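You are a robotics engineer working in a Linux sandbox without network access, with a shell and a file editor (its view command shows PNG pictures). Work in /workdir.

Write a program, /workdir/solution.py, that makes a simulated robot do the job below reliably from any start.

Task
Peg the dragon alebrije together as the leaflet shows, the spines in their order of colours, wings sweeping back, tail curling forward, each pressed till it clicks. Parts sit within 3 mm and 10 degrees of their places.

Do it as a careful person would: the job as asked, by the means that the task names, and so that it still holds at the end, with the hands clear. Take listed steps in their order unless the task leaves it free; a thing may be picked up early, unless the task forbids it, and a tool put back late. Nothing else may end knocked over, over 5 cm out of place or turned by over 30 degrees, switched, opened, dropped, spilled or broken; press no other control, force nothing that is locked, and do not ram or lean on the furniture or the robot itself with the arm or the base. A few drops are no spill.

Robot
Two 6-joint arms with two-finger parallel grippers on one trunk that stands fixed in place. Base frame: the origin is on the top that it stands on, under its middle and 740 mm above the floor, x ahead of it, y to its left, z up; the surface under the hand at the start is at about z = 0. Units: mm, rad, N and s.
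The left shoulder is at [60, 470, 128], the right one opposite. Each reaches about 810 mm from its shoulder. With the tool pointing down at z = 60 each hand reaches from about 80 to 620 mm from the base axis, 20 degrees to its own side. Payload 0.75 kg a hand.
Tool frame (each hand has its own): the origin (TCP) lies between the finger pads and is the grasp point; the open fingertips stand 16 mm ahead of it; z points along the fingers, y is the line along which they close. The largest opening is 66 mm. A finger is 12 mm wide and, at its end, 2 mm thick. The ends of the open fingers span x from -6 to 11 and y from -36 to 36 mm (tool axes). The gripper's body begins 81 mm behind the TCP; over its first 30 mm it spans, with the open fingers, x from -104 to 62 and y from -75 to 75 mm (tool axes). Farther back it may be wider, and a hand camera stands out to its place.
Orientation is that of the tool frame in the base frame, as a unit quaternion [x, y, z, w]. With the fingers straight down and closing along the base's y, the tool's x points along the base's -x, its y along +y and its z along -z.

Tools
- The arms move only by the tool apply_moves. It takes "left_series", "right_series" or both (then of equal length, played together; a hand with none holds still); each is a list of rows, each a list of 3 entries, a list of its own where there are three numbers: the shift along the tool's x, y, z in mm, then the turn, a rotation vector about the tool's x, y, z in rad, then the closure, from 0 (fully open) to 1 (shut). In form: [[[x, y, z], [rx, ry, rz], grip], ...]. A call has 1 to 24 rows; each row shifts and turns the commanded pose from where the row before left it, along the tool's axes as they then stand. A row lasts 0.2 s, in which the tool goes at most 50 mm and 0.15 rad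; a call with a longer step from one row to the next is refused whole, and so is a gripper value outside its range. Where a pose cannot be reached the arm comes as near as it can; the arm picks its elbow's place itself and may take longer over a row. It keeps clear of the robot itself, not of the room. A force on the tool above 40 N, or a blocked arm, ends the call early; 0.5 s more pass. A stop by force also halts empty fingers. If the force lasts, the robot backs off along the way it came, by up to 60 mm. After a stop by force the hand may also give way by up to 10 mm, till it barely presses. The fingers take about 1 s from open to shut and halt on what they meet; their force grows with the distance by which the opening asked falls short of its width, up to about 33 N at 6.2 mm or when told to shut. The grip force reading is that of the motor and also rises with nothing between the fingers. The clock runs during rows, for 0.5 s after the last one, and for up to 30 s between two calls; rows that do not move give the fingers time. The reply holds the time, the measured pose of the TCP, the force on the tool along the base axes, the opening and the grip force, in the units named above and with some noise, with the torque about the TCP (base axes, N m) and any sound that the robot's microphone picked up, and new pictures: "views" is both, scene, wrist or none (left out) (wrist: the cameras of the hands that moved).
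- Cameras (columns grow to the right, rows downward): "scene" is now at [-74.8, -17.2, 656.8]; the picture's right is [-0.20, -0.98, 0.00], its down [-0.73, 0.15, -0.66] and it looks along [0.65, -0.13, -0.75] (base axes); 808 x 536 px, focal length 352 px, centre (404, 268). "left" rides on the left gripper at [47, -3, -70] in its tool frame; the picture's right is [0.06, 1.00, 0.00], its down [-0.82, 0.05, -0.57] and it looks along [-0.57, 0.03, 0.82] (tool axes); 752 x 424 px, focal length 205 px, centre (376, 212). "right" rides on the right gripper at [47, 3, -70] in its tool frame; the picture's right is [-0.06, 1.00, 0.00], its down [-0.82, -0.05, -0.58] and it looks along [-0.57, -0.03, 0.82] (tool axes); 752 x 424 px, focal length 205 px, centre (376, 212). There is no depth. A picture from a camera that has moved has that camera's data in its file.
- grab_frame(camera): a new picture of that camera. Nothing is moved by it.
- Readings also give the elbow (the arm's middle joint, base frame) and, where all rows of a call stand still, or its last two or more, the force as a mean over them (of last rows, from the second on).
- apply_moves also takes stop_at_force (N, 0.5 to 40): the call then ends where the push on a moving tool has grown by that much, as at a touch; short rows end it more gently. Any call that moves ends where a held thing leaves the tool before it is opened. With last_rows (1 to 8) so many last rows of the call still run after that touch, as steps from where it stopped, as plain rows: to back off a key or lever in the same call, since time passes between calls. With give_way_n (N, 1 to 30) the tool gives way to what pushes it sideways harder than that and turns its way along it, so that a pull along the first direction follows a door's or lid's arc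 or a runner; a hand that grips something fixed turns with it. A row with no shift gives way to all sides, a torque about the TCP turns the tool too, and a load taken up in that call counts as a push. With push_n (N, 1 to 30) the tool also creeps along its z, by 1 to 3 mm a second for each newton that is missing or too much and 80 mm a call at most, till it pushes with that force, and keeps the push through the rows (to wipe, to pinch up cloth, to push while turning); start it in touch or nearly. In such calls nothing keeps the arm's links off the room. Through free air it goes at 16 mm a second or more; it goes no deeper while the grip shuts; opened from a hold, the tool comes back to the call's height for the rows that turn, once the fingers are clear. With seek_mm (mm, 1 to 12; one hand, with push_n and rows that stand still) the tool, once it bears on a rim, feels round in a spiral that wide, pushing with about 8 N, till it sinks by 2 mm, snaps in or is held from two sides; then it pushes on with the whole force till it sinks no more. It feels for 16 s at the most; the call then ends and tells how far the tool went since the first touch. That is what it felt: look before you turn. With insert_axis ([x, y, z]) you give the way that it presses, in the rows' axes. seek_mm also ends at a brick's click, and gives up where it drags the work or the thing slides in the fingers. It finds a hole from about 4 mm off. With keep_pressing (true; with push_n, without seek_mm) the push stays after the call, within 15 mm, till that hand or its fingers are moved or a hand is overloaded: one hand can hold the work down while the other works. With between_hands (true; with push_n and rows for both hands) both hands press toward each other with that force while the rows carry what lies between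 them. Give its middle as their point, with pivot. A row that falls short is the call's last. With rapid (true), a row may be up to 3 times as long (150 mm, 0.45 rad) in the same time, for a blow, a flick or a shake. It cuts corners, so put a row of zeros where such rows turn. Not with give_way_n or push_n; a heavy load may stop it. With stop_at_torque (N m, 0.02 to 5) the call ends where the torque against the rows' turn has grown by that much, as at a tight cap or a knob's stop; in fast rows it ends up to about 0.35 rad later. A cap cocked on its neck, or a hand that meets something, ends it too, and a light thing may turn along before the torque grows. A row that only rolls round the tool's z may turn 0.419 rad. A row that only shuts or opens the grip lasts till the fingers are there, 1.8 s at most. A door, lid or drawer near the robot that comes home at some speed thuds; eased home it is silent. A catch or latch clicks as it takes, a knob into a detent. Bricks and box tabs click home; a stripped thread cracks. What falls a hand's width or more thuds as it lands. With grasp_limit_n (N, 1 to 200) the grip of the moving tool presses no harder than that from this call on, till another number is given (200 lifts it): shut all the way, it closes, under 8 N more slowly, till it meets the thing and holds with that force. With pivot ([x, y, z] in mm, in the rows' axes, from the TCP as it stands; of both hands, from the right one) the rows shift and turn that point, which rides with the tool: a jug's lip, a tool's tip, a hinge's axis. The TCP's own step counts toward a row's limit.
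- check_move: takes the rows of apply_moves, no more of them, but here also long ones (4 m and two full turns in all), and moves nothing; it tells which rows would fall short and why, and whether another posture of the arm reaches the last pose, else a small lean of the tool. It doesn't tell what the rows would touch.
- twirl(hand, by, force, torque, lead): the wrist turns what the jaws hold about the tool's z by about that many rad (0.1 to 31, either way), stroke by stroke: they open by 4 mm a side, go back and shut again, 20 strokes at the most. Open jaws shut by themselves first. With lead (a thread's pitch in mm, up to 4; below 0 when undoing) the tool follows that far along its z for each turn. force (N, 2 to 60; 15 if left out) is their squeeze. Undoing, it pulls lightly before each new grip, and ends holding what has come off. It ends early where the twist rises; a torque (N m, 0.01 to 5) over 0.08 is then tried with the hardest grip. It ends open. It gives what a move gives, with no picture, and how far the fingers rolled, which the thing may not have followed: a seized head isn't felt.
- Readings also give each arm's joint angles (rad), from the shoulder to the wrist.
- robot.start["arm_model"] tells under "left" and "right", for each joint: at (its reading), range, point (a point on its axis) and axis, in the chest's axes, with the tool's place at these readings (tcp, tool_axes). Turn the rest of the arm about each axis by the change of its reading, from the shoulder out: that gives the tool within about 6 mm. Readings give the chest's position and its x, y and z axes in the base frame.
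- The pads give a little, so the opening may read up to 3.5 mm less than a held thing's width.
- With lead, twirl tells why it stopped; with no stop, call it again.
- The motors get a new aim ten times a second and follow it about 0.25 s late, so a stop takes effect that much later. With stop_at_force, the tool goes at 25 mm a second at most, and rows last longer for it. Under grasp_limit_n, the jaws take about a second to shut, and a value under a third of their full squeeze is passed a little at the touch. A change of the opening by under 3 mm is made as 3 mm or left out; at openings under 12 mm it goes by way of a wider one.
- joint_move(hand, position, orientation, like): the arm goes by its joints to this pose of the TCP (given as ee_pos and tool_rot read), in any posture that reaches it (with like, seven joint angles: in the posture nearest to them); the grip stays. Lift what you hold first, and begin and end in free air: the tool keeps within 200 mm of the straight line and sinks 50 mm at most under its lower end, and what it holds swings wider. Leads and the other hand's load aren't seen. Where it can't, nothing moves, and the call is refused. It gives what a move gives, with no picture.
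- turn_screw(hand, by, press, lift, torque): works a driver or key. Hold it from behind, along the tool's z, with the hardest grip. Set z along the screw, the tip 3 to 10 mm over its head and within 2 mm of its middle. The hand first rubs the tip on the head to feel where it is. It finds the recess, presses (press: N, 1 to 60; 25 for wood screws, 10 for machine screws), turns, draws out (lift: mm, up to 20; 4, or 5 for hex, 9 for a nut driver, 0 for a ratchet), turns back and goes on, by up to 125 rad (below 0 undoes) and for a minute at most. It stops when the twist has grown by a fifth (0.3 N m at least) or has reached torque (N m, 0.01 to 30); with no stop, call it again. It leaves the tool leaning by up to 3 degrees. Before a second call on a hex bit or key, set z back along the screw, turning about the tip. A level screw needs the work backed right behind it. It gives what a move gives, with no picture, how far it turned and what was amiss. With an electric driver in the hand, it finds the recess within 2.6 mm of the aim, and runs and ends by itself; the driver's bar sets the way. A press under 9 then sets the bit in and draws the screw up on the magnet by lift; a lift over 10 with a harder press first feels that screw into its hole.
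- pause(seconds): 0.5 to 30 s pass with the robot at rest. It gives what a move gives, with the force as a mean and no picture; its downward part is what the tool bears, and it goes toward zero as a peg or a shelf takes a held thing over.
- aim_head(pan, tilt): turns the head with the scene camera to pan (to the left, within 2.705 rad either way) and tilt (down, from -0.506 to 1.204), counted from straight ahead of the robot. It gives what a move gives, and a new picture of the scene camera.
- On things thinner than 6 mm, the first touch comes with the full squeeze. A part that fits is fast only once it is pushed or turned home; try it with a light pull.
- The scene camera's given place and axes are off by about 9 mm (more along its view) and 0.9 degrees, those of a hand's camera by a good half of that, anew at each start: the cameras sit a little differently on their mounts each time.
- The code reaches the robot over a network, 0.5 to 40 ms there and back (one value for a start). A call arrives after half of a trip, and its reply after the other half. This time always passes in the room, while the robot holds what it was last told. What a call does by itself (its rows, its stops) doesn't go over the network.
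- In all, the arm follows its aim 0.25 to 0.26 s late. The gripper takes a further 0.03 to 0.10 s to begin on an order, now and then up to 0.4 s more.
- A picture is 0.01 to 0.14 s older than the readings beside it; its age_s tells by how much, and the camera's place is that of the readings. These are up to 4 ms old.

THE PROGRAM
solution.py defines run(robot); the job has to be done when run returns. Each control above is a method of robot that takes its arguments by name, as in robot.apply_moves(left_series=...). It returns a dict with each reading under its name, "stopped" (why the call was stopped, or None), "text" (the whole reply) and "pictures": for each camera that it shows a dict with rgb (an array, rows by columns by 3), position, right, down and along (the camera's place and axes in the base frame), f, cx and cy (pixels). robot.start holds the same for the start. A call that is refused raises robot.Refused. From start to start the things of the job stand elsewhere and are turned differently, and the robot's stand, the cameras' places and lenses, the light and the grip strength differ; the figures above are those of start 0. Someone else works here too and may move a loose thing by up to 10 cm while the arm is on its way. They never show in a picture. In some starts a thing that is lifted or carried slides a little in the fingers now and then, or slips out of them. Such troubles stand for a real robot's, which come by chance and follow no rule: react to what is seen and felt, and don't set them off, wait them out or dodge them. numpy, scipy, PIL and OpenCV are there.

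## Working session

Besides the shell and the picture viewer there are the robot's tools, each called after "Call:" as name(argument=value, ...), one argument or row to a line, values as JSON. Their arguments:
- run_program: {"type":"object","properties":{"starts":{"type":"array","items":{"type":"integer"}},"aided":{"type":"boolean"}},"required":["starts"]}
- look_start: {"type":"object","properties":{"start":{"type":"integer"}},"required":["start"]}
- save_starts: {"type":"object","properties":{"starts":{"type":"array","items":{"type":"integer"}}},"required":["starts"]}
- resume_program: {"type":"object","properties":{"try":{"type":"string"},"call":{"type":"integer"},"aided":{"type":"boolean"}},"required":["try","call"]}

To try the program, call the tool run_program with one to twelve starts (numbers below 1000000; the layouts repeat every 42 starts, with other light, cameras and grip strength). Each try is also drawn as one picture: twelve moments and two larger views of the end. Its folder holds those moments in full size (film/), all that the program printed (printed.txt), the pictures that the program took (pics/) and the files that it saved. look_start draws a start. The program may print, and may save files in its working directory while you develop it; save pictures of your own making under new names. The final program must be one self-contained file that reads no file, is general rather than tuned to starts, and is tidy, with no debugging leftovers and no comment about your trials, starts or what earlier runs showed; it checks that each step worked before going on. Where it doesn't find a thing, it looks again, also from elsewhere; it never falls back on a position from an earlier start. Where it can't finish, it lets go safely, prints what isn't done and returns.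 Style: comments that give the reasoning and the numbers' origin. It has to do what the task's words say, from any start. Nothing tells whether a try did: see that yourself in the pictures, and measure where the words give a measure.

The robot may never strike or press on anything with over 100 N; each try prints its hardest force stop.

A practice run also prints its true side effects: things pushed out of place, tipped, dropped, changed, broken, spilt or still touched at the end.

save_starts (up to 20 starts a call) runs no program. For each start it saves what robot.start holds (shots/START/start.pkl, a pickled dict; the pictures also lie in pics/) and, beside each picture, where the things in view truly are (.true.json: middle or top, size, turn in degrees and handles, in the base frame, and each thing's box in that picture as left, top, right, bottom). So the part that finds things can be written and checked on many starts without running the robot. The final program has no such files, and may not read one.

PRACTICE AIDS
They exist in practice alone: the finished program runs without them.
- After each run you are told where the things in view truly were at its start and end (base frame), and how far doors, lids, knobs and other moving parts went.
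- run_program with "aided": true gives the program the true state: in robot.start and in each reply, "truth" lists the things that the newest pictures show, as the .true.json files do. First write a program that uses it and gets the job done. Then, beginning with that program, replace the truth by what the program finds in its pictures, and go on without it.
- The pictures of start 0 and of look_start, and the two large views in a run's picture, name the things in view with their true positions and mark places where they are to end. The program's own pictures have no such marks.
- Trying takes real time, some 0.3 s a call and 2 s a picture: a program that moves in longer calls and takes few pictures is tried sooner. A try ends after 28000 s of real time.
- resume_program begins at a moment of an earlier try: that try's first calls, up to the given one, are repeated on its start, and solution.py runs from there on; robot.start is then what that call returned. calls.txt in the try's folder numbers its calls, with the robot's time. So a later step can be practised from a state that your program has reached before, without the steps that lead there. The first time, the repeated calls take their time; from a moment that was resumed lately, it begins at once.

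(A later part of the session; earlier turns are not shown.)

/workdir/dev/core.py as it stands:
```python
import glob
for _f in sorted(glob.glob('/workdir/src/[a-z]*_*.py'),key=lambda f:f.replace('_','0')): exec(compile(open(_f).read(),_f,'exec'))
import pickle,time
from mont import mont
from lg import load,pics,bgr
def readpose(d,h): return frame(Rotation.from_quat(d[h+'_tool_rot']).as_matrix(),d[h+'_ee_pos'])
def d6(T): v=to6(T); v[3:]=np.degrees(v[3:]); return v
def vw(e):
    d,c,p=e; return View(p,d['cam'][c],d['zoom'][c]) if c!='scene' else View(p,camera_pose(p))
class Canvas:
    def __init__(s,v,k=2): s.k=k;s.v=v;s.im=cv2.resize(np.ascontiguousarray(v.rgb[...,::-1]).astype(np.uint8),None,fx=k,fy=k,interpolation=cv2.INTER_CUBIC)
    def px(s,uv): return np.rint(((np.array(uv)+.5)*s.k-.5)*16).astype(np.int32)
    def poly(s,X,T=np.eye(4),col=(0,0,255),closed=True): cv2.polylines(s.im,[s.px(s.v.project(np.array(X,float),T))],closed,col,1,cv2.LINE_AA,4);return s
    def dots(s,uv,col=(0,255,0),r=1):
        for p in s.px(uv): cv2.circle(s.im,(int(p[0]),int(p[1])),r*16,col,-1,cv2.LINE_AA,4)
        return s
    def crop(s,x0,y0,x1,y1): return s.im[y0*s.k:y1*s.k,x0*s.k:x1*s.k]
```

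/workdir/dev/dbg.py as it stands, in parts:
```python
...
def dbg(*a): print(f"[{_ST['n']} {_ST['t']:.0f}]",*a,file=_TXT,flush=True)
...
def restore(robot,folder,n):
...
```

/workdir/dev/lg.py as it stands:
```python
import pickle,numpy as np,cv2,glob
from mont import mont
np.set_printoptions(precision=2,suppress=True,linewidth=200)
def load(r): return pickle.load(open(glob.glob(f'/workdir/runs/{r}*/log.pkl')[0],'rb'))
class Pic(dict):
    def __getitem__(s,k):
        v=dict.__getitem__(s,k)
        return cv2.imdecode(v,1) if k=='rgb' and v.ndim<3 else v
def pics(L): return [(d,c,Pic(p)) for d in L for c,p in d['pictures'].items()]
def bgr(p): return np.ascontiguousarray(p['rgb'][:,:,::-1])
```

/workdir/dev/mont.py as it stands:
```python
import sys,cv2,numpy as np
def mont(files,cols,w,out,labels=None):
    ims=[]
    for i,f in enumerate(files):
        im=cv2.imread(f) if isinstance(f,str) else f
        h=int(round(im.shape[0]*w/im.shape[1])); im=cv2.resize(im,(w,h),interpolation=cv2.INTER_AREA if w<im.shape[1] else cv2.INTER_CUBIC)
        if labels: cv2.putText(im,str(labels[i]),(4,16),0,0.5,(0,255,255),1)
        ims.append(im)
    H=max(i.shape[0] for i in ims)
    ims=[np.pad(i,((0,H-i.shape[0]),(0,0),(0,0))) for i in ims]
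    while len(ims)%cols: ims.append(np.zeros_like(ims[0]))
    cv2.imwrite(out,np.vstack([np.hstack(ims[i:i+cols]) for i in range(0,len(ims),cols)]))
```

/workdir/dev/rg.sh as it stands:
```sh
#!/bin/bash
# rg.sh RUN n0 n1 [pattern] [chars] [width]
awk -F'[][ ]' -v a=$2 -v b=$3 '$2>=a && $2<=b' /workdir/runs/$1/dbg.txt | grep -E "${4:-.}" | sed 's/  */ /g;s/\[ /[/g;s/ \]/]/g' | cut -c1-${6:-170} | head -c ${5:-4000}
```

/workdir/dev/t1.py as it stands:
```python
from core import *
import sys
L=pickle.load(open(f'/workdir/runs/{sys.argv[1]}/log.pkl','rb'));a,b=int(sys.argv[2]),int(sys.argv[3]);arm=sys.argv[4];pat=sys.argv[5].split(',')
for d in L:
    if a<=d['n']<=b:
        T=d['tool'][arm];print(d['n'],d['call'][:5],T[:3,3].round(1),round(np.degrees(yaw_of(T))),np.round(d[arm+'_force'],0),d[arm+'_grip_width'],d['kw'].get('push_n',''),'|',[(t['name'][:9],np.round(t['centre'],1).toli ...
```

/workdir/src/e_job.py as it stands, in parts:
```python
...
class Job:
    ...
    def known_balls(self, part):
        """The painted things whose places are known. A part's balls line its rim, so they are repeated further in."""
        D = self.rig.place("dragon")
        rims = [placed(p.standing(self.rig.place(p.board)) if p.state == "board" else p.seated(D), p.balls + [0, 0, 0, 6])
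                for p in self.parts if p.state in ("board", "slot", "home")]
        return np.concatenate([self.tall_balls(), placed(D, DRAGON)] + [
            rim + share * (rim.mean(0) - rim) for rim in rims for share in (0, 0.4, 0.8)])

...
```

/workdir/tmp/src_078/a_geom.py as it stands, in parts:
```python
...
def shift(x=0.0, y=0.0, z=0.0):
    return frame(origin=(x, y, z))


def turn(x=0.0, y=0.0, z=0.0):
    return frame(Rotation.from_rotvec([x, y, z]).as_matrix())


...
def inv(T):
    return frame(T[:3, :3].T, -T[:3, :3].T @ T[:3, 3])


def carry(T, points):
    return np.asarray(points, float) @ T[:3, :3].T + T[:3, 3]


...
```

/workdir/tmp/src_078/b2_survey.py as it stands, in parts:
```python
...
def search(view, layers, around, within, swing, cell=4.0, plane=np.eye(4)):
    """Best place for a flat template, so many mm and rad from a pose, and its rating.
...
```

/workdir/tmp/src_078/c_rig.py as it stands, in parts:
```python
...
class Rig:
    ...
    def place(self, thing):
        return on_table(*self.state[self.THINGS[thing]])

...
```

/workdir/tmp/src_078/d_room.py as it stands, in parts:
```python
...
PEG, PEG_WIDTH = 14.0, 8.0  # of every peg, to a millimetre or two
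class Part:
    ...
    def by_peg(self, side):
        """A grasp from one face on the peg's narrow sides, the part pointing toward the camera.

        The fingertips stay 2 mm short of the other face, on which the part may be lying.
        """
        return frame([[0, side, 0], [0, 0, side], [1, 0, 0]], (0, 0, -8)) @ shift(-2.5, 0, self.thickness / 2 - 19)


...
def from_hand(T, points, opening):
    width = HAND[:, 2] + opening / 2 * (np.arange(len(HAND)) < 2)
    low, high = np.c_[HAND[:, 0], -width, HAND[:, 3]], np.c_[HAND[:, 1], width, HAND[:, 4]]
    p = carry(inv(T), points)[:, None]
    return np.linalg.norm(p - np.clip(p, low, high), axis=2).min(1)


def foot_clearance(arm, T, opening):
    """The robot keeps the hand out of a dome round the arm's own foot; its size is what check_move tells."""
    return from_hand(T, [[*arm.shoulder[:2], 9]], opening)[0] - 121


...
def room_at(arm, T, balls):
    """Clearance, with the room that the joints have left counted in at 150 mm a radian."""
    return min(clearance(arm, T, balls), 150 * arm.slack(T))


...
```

```bash
cd /workdir; for r in 1011 1012 1013 1014; do echo "== $r"; awk '/INJECT/{c=0} /=====/{c++} c<=1 && /INJECT|after|fallen|lies|  room|faces|peg|examined|TROUBLE/' runs/078_start$r/dbg.txt | sed 's/  */ /g;s/\[ /[/g;s/np.float64//g;s/dict_values//' | cut -c1-150 | head -c 3200; done
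```

```text
== 1011
[98 176] INJECT ('drop', 0, 0)
[101 179] after 0.0 [('yellow spine', [268.0, 191.0, 28.0], -7.0, 97)]
[102 184] TROUBLE the yellow spine has slipped out
[105 191] fallen None 0.13 c[-127. -544. 6.] no truth
[106 195] fallen left board 0.41 c[260. 192. 6.] off[-0.4 22. -7.9] tilt 90/97 yaw -97/-7.0
[109 204] faces [0.29, 0.49] [-1.18 1.88 -1.23 -0.07 -0.03 0.04]
[109 204] lies c[262. 191. 22.] off[1.2 -6.5 5.4] tilt 86/97 yaw -102/-7.0
[109 204] room ([(-5.129564540635337), (-31.758115200086326)])
[109 204] TROUBLE the yellow spine lies where no hand can take it
[355 607] INJECT ('drop', 0.37, 220)
[358 611] after 0.0 [('white horn', [306.0, -145.0, 6.0], -77.0, 90), ('white horn', [237.0, -418.0, 34.0], -58.0, 0)]
[359 616] TROUBLE the horn has slipped out
[366 630] fallen None 0.48 c[-160. -495. 6.] no truth
[369 640] fallen right board 0.5 c[-61. 20. 6.] no truth
[374 656] faces [-0.0, 0.43] [-0.78 -0.34 0.08 0.07 0.01 -0. ]
[377 666] fallen dragon 0.76 c[304. -143. 6.] off[2.6 0. 1. ] tilt 90/90 yaw 105/-77.0
[379 674] faces [0.56, 0.65] [-0.5 1.62 2.18 0.06 0.01 -0.06]
[379 674] lies c[305. -141. 3.] off[4.3 2.9 -0.6] tilt 87/90 yaw 104/-77.0
[379 674] room ([(-32.0), (-32.0)])
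[379 674] TROUBLE the horn lies where no hand can take it
[563 1045] INJECT ('swing', 33, 7)
[567 1050] after 11.1 [('green tail', [288.0, -374.0, 63.0], -58.0, 2)]
[573 1060] TROUBLE the tail has shifted in the fingers
[578 1076] faces [0.31] [0.85 4.33 2.53 -0.11 0.01 -0.04]
[578 1076] examined c[296. -12. 276.] off[7.4 6. -1.6] tilt 52/45 yaw 176/-180.0 [-10.91 4.33 2.54 -6.7 38.74 -0.22]
[582 1088] faces [0.42] [0.76 1.6 -2.12 0.02 -0.02 0.08]
[582 1088] peg c[174. 5. 261.] off[-6.9 16.5 10.5] tilt 135/37 yaw -31/156.0
[589 1101] TROUBLE something is in the left hand's way
[593 1117] REPLY stopped in row 12 (right hand): the force on the tool changed by as much as was asked; the commanded pose now lies on the row's line,
[597 1122] fallen None 0.13 c[-127. -465. 6.] no truth
[598 1126] fallen right board 0.21 c[457. -488. 6.] off[15.1 0. -1.5] tilt 90/90 yaw 133/116.0
[599 1129] fallen dragon 0.14 c[403. 56. 6.] no truth
[607 1141] TROUBLE the tail is not between the fingers
[688 1309] INJECT ('drop', 0, 0)
[691 1314] after 0.0 [('orange wing', [212.0, -293.0, 56.0], -59.0, 4), ('orange wing', [349.0, -447.0, 47.0], 117.0, 152)]
[693 1322] TROUBLE the wing has slipped out
[696 1330] fallen None 0.19 c[-127. -277. 6.] no truth
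[697 1333] fallen right board 0.35 c[366. -431. 6.] off[15.6 -41. -15.4] tilt 90/152 yaw -1/116.0
[700 1343] faces [0.06, 0.22] [-0.32 -1.69 -0.49 -0.05 0. 0.06]
[701 1350] fallen dragon 0.09 c[363. 31. 6.] no truth
[710 1365] TROUBLE the wing is not between the fingers
== 1012
[243 360] INJECT ('drop', 0, 0)
[246 364] after 0.0 [('pink spine', [117.0, 329.0, 10.0], -6.0, 99)]
[247 369] TROUBLE the pink spine has slipped out
[250 378] fallen None 0.13 c[-126. -552. 6.] no truth
[251 380] fallen left board 0.46 c[112. 328. 6.] off[1.2 4. -5. ] tilt 90/99 yaw -97/-6.0
[254 389] faces [0.0, 0.16] [-0.47 -0.11 -0.66 0.01 0.03 0.03]
[255 393] fallen dragon 0.15 c[199. -52. 6.] no truth
[263 405] TROUBLE the pink spine is not between the fingers
[492 804] INJECT ('drop', 0.27, 220)
[495 808] after 0.0 [('yellow ear', [307.0, -151.0, 10.0], 91.0, 94), ('yellow ear', [381.0, -91.0, 145.0], 148.0, 0)]
[496 812] TROUBLE the ear has slipped out
[503 825] fallen None 0.13 c[-121. -440. 6.] no truth
[504 828] fallen right board 0.54 c[307. -148. 6.] off[-1.7 5. 0.4] tilt 90/94 yaw -87/87.0
[506 837] faces [0.47, 0.5] [0.59 2.11 1.39 -0.04 -0.03 -0.01]
[506 837] lies c[307. -149. 11.] off[-0.5 -0.1 0.2] tilt 92/94 yaw -89/87.0
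[506 837] room ([(-30.39756341928223), (-16.0)])
[506 837] TROUBLE the ear lies where no hand can take it
[536 925] INJECT ('swing', 29, 10)
[540 929] after 10.8 [('green tail', [295.0, -384.0, 63.0], -106.0, 3)]
[546 943] TROUBLE the tail has shifted in the fingers
[552 963] faces [0.2] [-0.4 -1.14 1.17 0.07 0. 0.01]
[552 963] TROUBLE the tail is not made out
[557 983] REPLY stopped in row 12 (right hand): the force on the tool changed by as much as was asked; the commanded pose now lies on the row's line, 
[561 988] fallen None 0.12 c[-131. -469. 6.] no truth
[562 992] fallen right board 0.52 c[522. -434. 6.] off[-0.7 0. 1.2] tilt 90/90 yaw -70/-67.0
[565 1003] faces [0.5, 0.53] [-0.49 1.34 1.1 -0.06 0.03 -0.06]
[565 1003] lies c[523. -435. 1.] off[0.3 5.1 2.2] tilt 93/90 yaw -68/-67.0
[565 1003] room ([(-30.399901493985393), (28.14360553625612)])
[568 1013] faces [0.47, 0.56, 0.51] [1.07 5.3 0.74 -0.02 -0.01 -0.07]
[568 1013] peg c[523. -435. 2.] off[0.5 4.4 1.8] tilt 95/90 yaw -68/-67.0
[578 1023] TROUBLE something is in the right hand's way
[661 1207] INJECT ('swing', 41, 9)
[665 1212] after 5.9 [('orange wing', [299.0, -269.0, 56.0], -105.0, 3), ('orange wing', [338.0, -278.0, 57.0], -106.0, 3)]
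[857 1387] TROUBLE the wing did not find its slot
[865 1409] faces [0.38] [-1.14 1.93 -0.6 -0.01 0.01 0.08]
[865 1409] examined c[230. -46. 272.] off[-0.6 5.9 -2. ] tilt 51/52 yaw 25/22.0 [-9.53 1.93 11.57 0.21 15.71 4.56]
[869 1422] faces [0.15] [0.87 0.23 0.79 -0. -0.01 0. ]
[869 1422] TROUBLE the wing is not made out
[873 1439] REPLY stopped in row 12 (right hand): the force on the tool changed by as much as was asked; the commanded pose now lies on the row's line,
[877 1443] fallen None 0.26 c[-79. -222. 6.] no truth
 self.regain(part, afresh=attempt == 3) # a fresh grip shows anew how the part lies
 found = self.find_fallen(part)
 File "solution.py", line 2050, in find_fallen
 faces = [Face(view, part, known) for view in views]
== 1013
[276 434] INJECT ('drop', 0.36, 220)
[279 438] after 0.0 [('pink spine', [292.0, 236.0, 4.0], -170.0, 90)]
[281 445] TROUBLE the pink spine has slipped out
[285 456] fallen None 0.19 c[-112. 463. 6.] no truth
[286 458] fallen left board 0.7 c[293. 240. 6.] off[-1.3 2. 3.8] tilt 90/90 yaw -170/-170.0
[288 466] faces [0.6, 0.68] [-1.25 -1.59 1.32 -0.12 0.07 0.05]
[288 466] lies c[293. 238. 4.] off[-1.1 -0.6 2.2] tilt 83/90 yaw -169/-170.0
[288 466] room ([(-20.0), (-30.500094122643883)])
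[288 466] TROUBLE the pink spine lies where no hand can take it
[432 702] INJECT ('drop', 0.41, 220)
[435 706] after 0.0 [('yellow ear', [186.0, -296.0, 39.0], -67.0, 0), ('yellow ear', [300.0, -196.0, 4.0], -71.0, 90)]
[437 713] TROUBLE the ear has slipped out
[446 732] fallen None 0.13 c[-116. -434. 6.] no truth
[447 734] fallen right board 0.16 c[150. -508. 6.] no truth
[448 738] fallen dragon 0.43 c[299. -192. 6.] off[-4. -2. -0.8] tilt 90/90 yaw -91/-71.0
[450 747] faces [0.54, 0.44] [-1.07 -0.82 0.24 0.02 0.05 0.05]
[450 747] lies c[301. -195. 3.] off[0.8 -1.2 1.5] tilt 91/90 yaw 108/-71.0
[450 747] room ([(-31.003919273389226), (-8.639678315448464)])
[450 747] TROUBLE the ear lies where no hand can take it
[556 969] INJECT ('drop', 0.46, 220)
[559 972] after 0.0 [('green tail', [330.0, -254.0, 6.0], -123.0, 90)]
[561 980] TROUBLE the tail has slipped out
[565 992] fallen None 0.16 c[384. -251. 6.] off[41.6 0. -33.9] tilt 90/90 yaw -36/-123.0
[566 995] fallen right board 0.12 c[140. -482. 6.] no truth
[567 998] fallen dragon 0.65 c[331. -252. 6.] off[-1.7 0. -0.2] tilt 90/90 yaw -122/-123.0
[569 1006] faces [0.4, 0.48] [-0.36 5.96 0.94 -0.01 -0.04 0.25]
[569 1006] lies c[332. -251. -6.] off[-0.7 12.4 0.2] tilt 91/90 yaw -123/-123.0
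[569 1006] room ([(-30.99471196316216), (-27.01120135617724)])
[569 1006] TROUBLE the tail lies where no hand can take it
[615 1130] INJECT ('drop', 0, 0)
[618 1133] after 0.0 [('orange wing', [235.0, -309.0, 56.0], -67.0, 4), ('orange wing', [375.0, -467.0, 47.0], 133.0, 152)]
[620 1141] TROUBLE the wing has slipped out
[624 1153] fallen None 0.19 c[371. -448. 6.] off[9.8 -41. 16.7] tilt 90/152 yaw 160/133.0
[625 1155] fallen right board 0.27 c[382. -453. 6.] off[-6.3 -41. 14.3] tilt 90/152 yaw 178/133.0
[628 1165] faces [0.15, 0.14] [-0.56 1.15 -1.03 0.03 -0.02 0.02]
[629 1172] fallen dragon 0.28 c[411. -510. 6.] no truth
[632 1183] faces [0.12, 0.16] [-1.32 0.09 -0.21 0.03 -0.02 -0.07]
[640 1198] TROUBLE the wing is not between the fingers
== 1014
[185 301] INJECT ('drop', 0.59, 220)
[188 305] after 0.0 [('blue spine', [276.0, 229.0, 4.0], -62.0, 90)]
[190 312] TROUBLE the blue spine has slipped out
[192 317] fallen None 0.18 c[-71. -460. 6.] no truth
[193 320] fallen left board 0.73 c[277. 230. 6.] off[1.1 2. 1.1] tilt 90/90 yaw 116/-62.0
[196 329] faces [0.59, 0.69] [-0.47 -0.44 1.04 -0.01 -0. -0.09]
[196 329] lies c[276. 230. 4.] off[-0.7 -0.3 0.4] tilt 91/90 yaw -63/-62.0
[196 329] room ([(-20.0), (-30.441584521656768)])
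[196 329] TROUBLE the blue spine lies where no hand can take it
[404 655] INJECT ('drop', 0.47, 220)
[407 658] after 0.0 [('yellow ear', [102.0, -228.0, 39.0], -57.0, 0), ('yellow ear', [226.0, -185.0, 4.0], 150.0, 90)]
[409 666] TROUBLE the ear has slipped out
[416 679] fallen None 0.16 c[-66. -464. 6.] no truth
[417 682] fallen right board 0.16 c[142. -516. 6.] no truth
[418 686] fallen dragon 0.58 c[219. -189. 6.] off[6.1 2. -5.1] tilt 90/90 yaw 167/150.0
[420 696] faces [0.2, 0.28] [-1.33 -0.69 1.28 0.06 0.09 -0.03]
[435 722] TROUBLE the ear is not between the fingers
[578 1004] INJECT ('drop', 0.28, 220)
[581 1008] after 0.0 [('green tail', [358.0, -267.0, 6.0], -63.0, 90)]
[583 1015] TROUBLE the tail has slipped out
[585 1021] fallen None 0.15 c[-67. -483. 6.] no truth
[586 1025] fallen right board 0.14 c[314. -179. 6.] no truth
[587 1028] fallen dragon 0.71 c[354. -269. 6.] off[0.4 -0. 4.8] tilt 90/90 yaw -67/-63.0
[589 1036] faces [0.41, 0.46] [-0.93 -0.07 -1.08 0.05 0. -0.04]
[589 1036] lies c[356. -270. 1.] off[1.7 -4.8 3.1] tilt 93/90 yaw -66/-63.0
[589 1036] room ([(-33.0), (-33.0)])
[589 1036] TROUBLE the tail lies where no hand can take it
[625 1143] INJECT ('swing', 44, 4)
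[629 1149] after 5.9 [('orange wing', [150.0, -234.0, 56.0], -57.0, 4), ('orange wing', [184.0, -212.0, 56.0], -57.0, 3)]
[633 1153] TROUBLE the wing has shifted in the fingers
[640 1173] faces [0.35] [1.35 3.63 -3.89 -0.07 -0.05 -0.02]
[640 1173] examined c[225. -42. 266.] off[-3.4 5.7 -3.5] tilt 62/65 yaw 38/39.0 [-14.96 3.63 15.98 -4.07 25.52 0.1 ]
[644 1186] faces [0.31] [0.04 -0.79 1.48 0.01 0.03 0.03]
[644 1186] peg c[234. -1. 270.] off[-2.5 0.7 -2.8] tilt 54/56 yaw 1/1.0
```

```bash
cd /workdir; dev/rg.sh 078_start1012 661 700 "held|PECK|TROUBLE" 900; echo; dev/rg.sh 078_start1012 565 580 . 900 160; echo; dev/rg.sh 078_start1011 599 640 "hover|TROUBLE|closed|travel|=====|fallen|lies|peg|  room" 2400 150
```

```text
[669 1216] held 0.52 [0. 0.] [-0. -0. 0.] 5.9
[671 1226] held 0.56 [0. 0.] [-0. -0. 0.] 5.9
[673 1229] held 0.46 [0. 0.] [-0. -0. 0.] 5.9
[682 1237] PECK wing (0, 0) 2 [-4.9 0.3 4.9 1.69 5.6 2.59 6.3]
[686 1241] held 0.59 [0. 0.] [-0. -0. 0.] 5.9
[692 1246] PECK wing (0, 0) 4 [-5.51 2.99 6.6 3.39 10.1]
[696 1250] held 0.57 [0. 0.] [-0. -0. 0.] 5.9

[565 1003] PIC 168 right
[565 1003] faces [0.5, 0.53] [-0.49 1.34 1.1 -0.06 0.03 -0.06]
[565 1003] lies c[523. -435. 1.] off[0.3 5.1 2.2] tilt 93/90 yaw -68/-67.0
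[565 1003] room dict_values([np.float64(-30.399901493985393), np.float64(28.14360553625612)])
[566 1006] travel right [479.93 -433.05 89.29] room 154 0
[568 1013] PIC 169 right
[568 1013] faces [0.47, 0.56, 0.51] [1.07 5.3 0.74 -0.02 -0.01 -0.07]
[568 1013] peg c[523. -435. 2.] off[0.5 4.4 1.8] tilt 95/90 yaw -68/-67.0
[578 1023] TROUBLE something is in the right hand's way
[578 1023] ===== tail lost
[578 1023] travel right [290.39 -471.33 298.53] room 164 0

[599 1129] fallen dragon 0.14 c[403. 56. 6.] no truth
[600 1131] travel right [284.91 -363.78 167.04] room 96 0
[605 1138] hover [[0.5, -0.1, 0.2]] [0.06 -0.18 -0.25]
[606 1140] closed 0.0 [2.29 0.47 3.1] [-0.7 0.94 2.03 -0.1 -0.25 -0.32]
[607 1141] TROUBLE the tail is not between the fingers
[607 1141] ===== tail board
[607 1141] travel right [290.13 -475.24 300.25] room 115 0
[610 1148] fallen None 0.13 c[-127. -465. 6.] no truth
[610 1148] travel right [184.16 -363.85 254.59] room 137 0
[611 1151] fallen right board 0.32 c[461. -492. 6.] off[8.9 0. -0.6] tilt 90/90 yaw 126/116.0
[611 1151] travel right [444.46 -513.49 105.64] room 115 0
[612 1156] travel right [445.7 -487.97 106.09] room 156 0
[614 1162] lies c[467. -495. 4.] off[4.1 1.3 -3.1] tilt 83/90 yaw 118/116.0
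[614 1162] room dict_values([np.float64(-45.50461720422031), np.float64(99.25347141370489)])
[615 1165] travel right [515.03 -478.04 86.74] room 156 0
[616 1170] peg c[467. -495. 3.] off[4.5 2. -3.3] tilt 82/90 yaw 118/116.0
[624 1179] TROUBLE the right arm was stopped (stopped (right hand): the force on the tool passed its limit at 43 N (the readings are from after the st
[624 1179] ===== tail lost
[624 1179] travel right [290.13 -475.24 300.25] room 156 0
[626 1184] fallen None 0.13 c[-127. -465. 6.] no truth
[626 1184] travel right [184.16 -363.85 254.59] room 140 0
[627 1188] fallen right board 0.26 c[461. -492. 6.] off[8.9 0. -0.6] tilt 90/90 yaw 126/116.0
[627 1188] travel right [444.46 -513.49 105.64] room 141 0
[628 1192] travel right [445.7 -487.97 106.09] room 156 0
[630 1198] lies c[467. -495. 3.] off[4.3 2. -3.1] tilt 83/90 yaw 118/116.0
[630 1198] room dict_values([np.float64(-46.097635486936575), np.float64(97.8354879359364)])
[631 1201] travel right [516.3 -481.85 86.16] room 148 0
[632 1207] peg c[467. -495. 3.] off[4.1 2.2 -3.2] tilt 82/90 yaw 117/116.0
[640 1216] TROUBLE the right arm was stopped (stopped (right hand): the force on the tool passed its limit at 52 N (the readings are from after the st
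[640 1216] ===== tail lost
[640 1216] travel right [290.13 -475.24 300.25] room 155 0
```

```bash
cd /workdir; for r in 1011 1012; do grep -E "PIC" runs/078_start$r/dbg.txt | awk -F'[][ ]' '($2>=575&&$2<=583)||($2>=550&&$2<=553)||($2>=865&&$2<=870)||($2>=698&&$2<=700)' | tr '\n' ' '; echo; done; cat dev/sh.py
```

```text
[575 1066] PIC 153 scene [576 1067] PIC 154 right [578 1076] PIC 155 left [582 1088] PIC 156 left [698 1337] PIC 190 right [700 1343] PIC 191 right 
[552 963] PIC 165 left [581 1031] PIC 170 scene [582 1036] PIC 171 right [865 1409] PIC 211 left [869 1422] PIC 212 left 
# sh.py run cols width crop(x0,y0,x1,y1|-) ids...
from lg import *
import sys
P=pics(load(sys.argv[1]));ids=[int(a) for a in sys.argv[5:]]
c=None if sys.argv[4]=='-' else [int(a) for a in sys.argv[4].split(',')]
mont([bgr(P[i][2])[c[1]:c[3],c[0]:c[2]] if c else bgr(P[i][2]) for i in ids],int(sys.argv[2]),int(sys.argv[3]),'/workdir/tmp/m.png',ids)
```

```bash
cd /workdir/dev; cat > sh2.py <<'E'
# sh2.py cols width RUN:id ...
from lg import *
import sys
C={};ims=[]
for a in sys.argv[3:]:
    r,i=a.split(':')
    if r not in C: C={r:pics(load(r))}
    ims.append(bgr(C[r][int(i)][2])[:424,:752])
mont(ims,int(sys.argv[1]),int(sys.argv[2]),'/workdir/tmp/m.png',[a[-8:] for a in sys.argv[3:]])
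E
python3 sh2.py 3 560 078_start1011:155 078_start1011:156 078_start1011:190 078_start1012:165 078_start1012:211 078_start1012:212; python3 t1.py 078_start1011 617 624 right tail | cut -c1-170
```

```text
617 apply [ 520.3 -471.1   48.2] -154 [-10.  -1.   1.] 34.0  | [('green tai', [466.0, -500.0, 6.0], 116.0, 90)]
618 apply [ 522.6 -475.5   19.5] -154 [1. 2. 6.] 34.0  | [('green tai', [466.0, -500.0, 6.0], 116.0, 90)]
619 joint [ 522.8 -475.6   19.5] -153 [4. 4. 4.] 34.4  | [('green tai', [466.0, -500.0, 6.0], 116.0, 90)]
620 joint [ 522.9 -475.6   19.2] -152 [-6.  3. 23.] 34.6  | [('green tai', [466.0, -500.0, 6.0], 116.0, 90)]
621 joint [ 522.8 -475.7   19.4] -152 [-1.  4. 18.] 34.8  | [('green tai', [466.0, -500.0, 6.0], 116.0, 90)]
622 joint [ 522.6 -475.3   19.6] -153 [-5.  0.  0.] 34.0  | [('green tai', [466.0, -500.0, 6.0], 116.0, 90)]
623 apply [ 522.7 -475.3   19.7] -153 [-5. -1. -1.] 34.0  | [('green tai', [466.0, -500.0, 6.0], 116.0, 90)]
624 apply [ 523.2 -472.2   41.4] -154 [ 2. -0. -7.] 34.0  | [('green tai', [466.0, -500.0, 6.0], 116.0, 90)]
```

View /workdir/tmp/m.png

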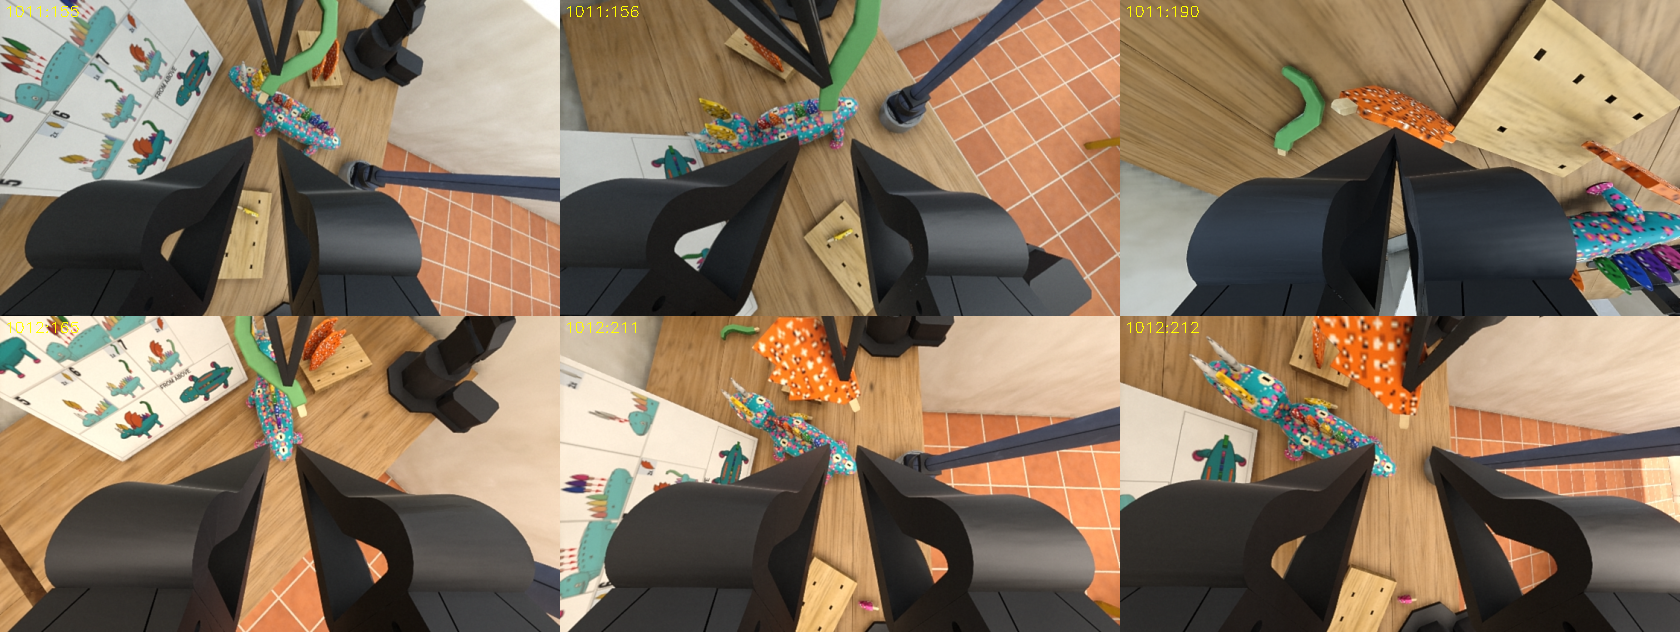

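```bash
cd /workdir/dev; cat > q1.py <<'E'
import re,glob,numpy as np,collections
Q=collections.defaultdict(list)
for f in sorted(glob.glob('../runs/0[4-7][0-9]_*/dbg.txt')):
    r=f.split('/')[2]
    if r[:3] not in('047','052','056','067'): continue
    for s in re.split(r'\[\d+ \d+\] ===== ',open(f).read())[1:]:
        k='spine' if 'spine' in s[:14] else s.split()[0]
        for q in re.findall(r'held ([\d.-]+) \[',s): Q[k].append((float(q),r[-4:]))
for k,v in Q.items(): v.sort();print(k,len(v),[a for a in v if a[1]!='1048'][:7])
E
python3 q1.py; cat > g1.py <<'E'
from core import *
import core,re
core.dbg=lambda *a:None
exec(open('dbg.py').read().split("def snapshot")[1].join(['import pickle as _pk\n_ST={}\ndef snapshot','']).split('_mount=')[0],core.__dict__)
st=pickle.load(open('/workdir/shots/0/start.pkl','rb'))
class R: start=st
CASES=[('1011',109,2),('1011',379,7),('1012',506,10),('1013',288,6),('1013',450,9),('1013',569,11),('1014',196,4),('1014',589,11)]
for r,n,k in CASES:
    f='078_start'+r
    sn=max(m for m in(int(g.split('_')[-1][:-4]) for g in glob.glob(f'/workdir/runs/{f}/snap_*.pkl')) if m<=n)
    job=core.restore(R,f+'/',sn);L=[d for d in pickle.load(open(f'/workdir/runs/{f}/log.pkl','rb')) if d['n']==n][0];job.rig.state=L['state']
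    part=job.parts[k];part.state='lost'
    m=re.search(rf'\[{n} \d+\] +lies c\[(.*?)\].*yaw (-?\d+)/',open(f'/workdir/runs/{f}/dbg.txt').read());c=np.array(m[1].split(),float);yaw=np.radians(float(m[2]))
    rr=np.r_[part.rim,[[0,0,-PEG]]];mid=(rr.min(0)+rr.max(0))/2;known=job.known_balls(part);out=[]
    for up in(-1,1):
        T=shift(c[0],c[1],max(c[2],part.thickness/2))@turn(z=yaw)@turn(x=up*np.pi/2)@shift(*-mid);g=T@part.by_peg(-np.sign(T[2,1]));res={}
        for flip in(0,1):
            for p in(-.9,-.6,-.3,0,.3,.6,.9):
                G=g@shift(2.5,0,12)@turn(y=p)@turn(z=np.pi*flip)@shift(-2.5,0,-12)
                res[flip,p]=max(min(foot_clearance(a,G,34),*(room_at(a,G@shift(z=z),known) for z in(0,-75))) for a in job.rig.arms)
        b=max(res,key=res.get);d=from_hand(g,known[:,:3],30)-known[:,3]
        out.append(f"plain {res[0,0]:.0f} flip {res[1,0]:.0f} best {b} {res[b]:.0f} ball {carry(inv(g),known[d.argmin(),:3]).round()} r{known[d.argmin(),3]:.0f}")
    print(r,part.name,'in dragon frame',carry(inv(job.rig.place('dragon')),c).round());print('   ',out[0]);print('   ',out[1])
E
python3 g1.py 2>&1 | head -c 3500
```

```text
spine 1019 [(0.5, '1023'), (0.5, '1023'), (0.54, '1032'), (0.58, '1010'), (0.58, '1032'), (0.59, '1042'), (0.61, '1010')]
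horn 288 [(0.59, 'rt33'), (0.6, '1034'), (0.62, '1041'), (0.65, '1024'), (0.69, 'art5'), (0.7, '1029'), (0.72, 'art3')]
ear 289 [(0.68, '1035'), (0.68, 'art3'), (0.68, 'art3'), (0.7, '1029'), (0.7, '1033'), (0.71, '1030'), (0.71, '1035')]
tail 150 [(0.82, 'rt41'), (0.84, 'rt41'), (0.85, 'rt41'), (0.88, '1024'), (0.88, '1024'), (0.89, '1024'), (0.91, '1042')]
wing 324 [(0.77, '1024'), (0.77, '1037'), (0.77, '1046'), (0.77, 'rt13'), (0.78, '1024'), (0.78, '1037'), (0.78, '1046')]
1011 yellow spine in dragon frame [ -76. -183.   22.]
    plain -10 flip -10 best (0, -0.9) -10 ball [10. 22. 16.] r10
    plain -6 flip -10 best (1, 0.6) 7 ball [ 37. -33.  -6.] r10
1011 horn in dragon frame [-50.  76.   3.]
    plain -32 flip -31 best (0, -0.3) -16 ball [-22.  63. -75.] r32
    plain -16 flip -18 best (0, 0.9) -12 ball [ 23. -37. -16.] r16
1012 ear in dragon frame [-55.  73.  11.]
    plain -16 flip -16 best (0, 0.9) -3 ball [ 30. -37.  -9.] r16
    plain -31 flip -28 best (0, -0.6) -16 ball [-25.  51. -67.] r32
1013 pink spine in dragon frame [190.  44.   4.]
    plain -3 flip -5 best (0, 0.6) 41 ball [ 78. -24. -41.] r20
    plain -16 flip -13 best (1, -0.9) 18 ball [-37.  24. -41.] r20
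1013 ear in dragon frame [-232.  -48.    3.]
    plain 2 flip -1 best (0, 0.3) 15 ball [ 38.  86. -76.] r12
    plain -9 flip -5 best (1, -0.6) -0 ball [-27.  77. -77.] r10
1013 tail in dragon frame [-160.   53.   -6.]
    plain -33 flip -33 best (1, -0.9) -18 ball [  9. -61. -75.] r33
    plain -6 flip -12 best (1, 0.6) 19 ball [ 38.  36. -76.] r12
1014 blue spine in dragon frame [175. -24.   4.]
    plain -21 flip -21 best (1, -0.9) -12 ball [-11.  48. -36.] r29
    plain -3 flip -3 best (1, 0.6) 15 ball [ 57. -23. -41.] r20
1014 tail in dragon frame [-159.   67.    1.]
    plain 10 flip -18 best (0, 0) 10 ball [  96.  -33. -102.] r12
    plain -33 flip -33 best (0, -0.6) -16 ball [  6.  68. -75.] r33
```

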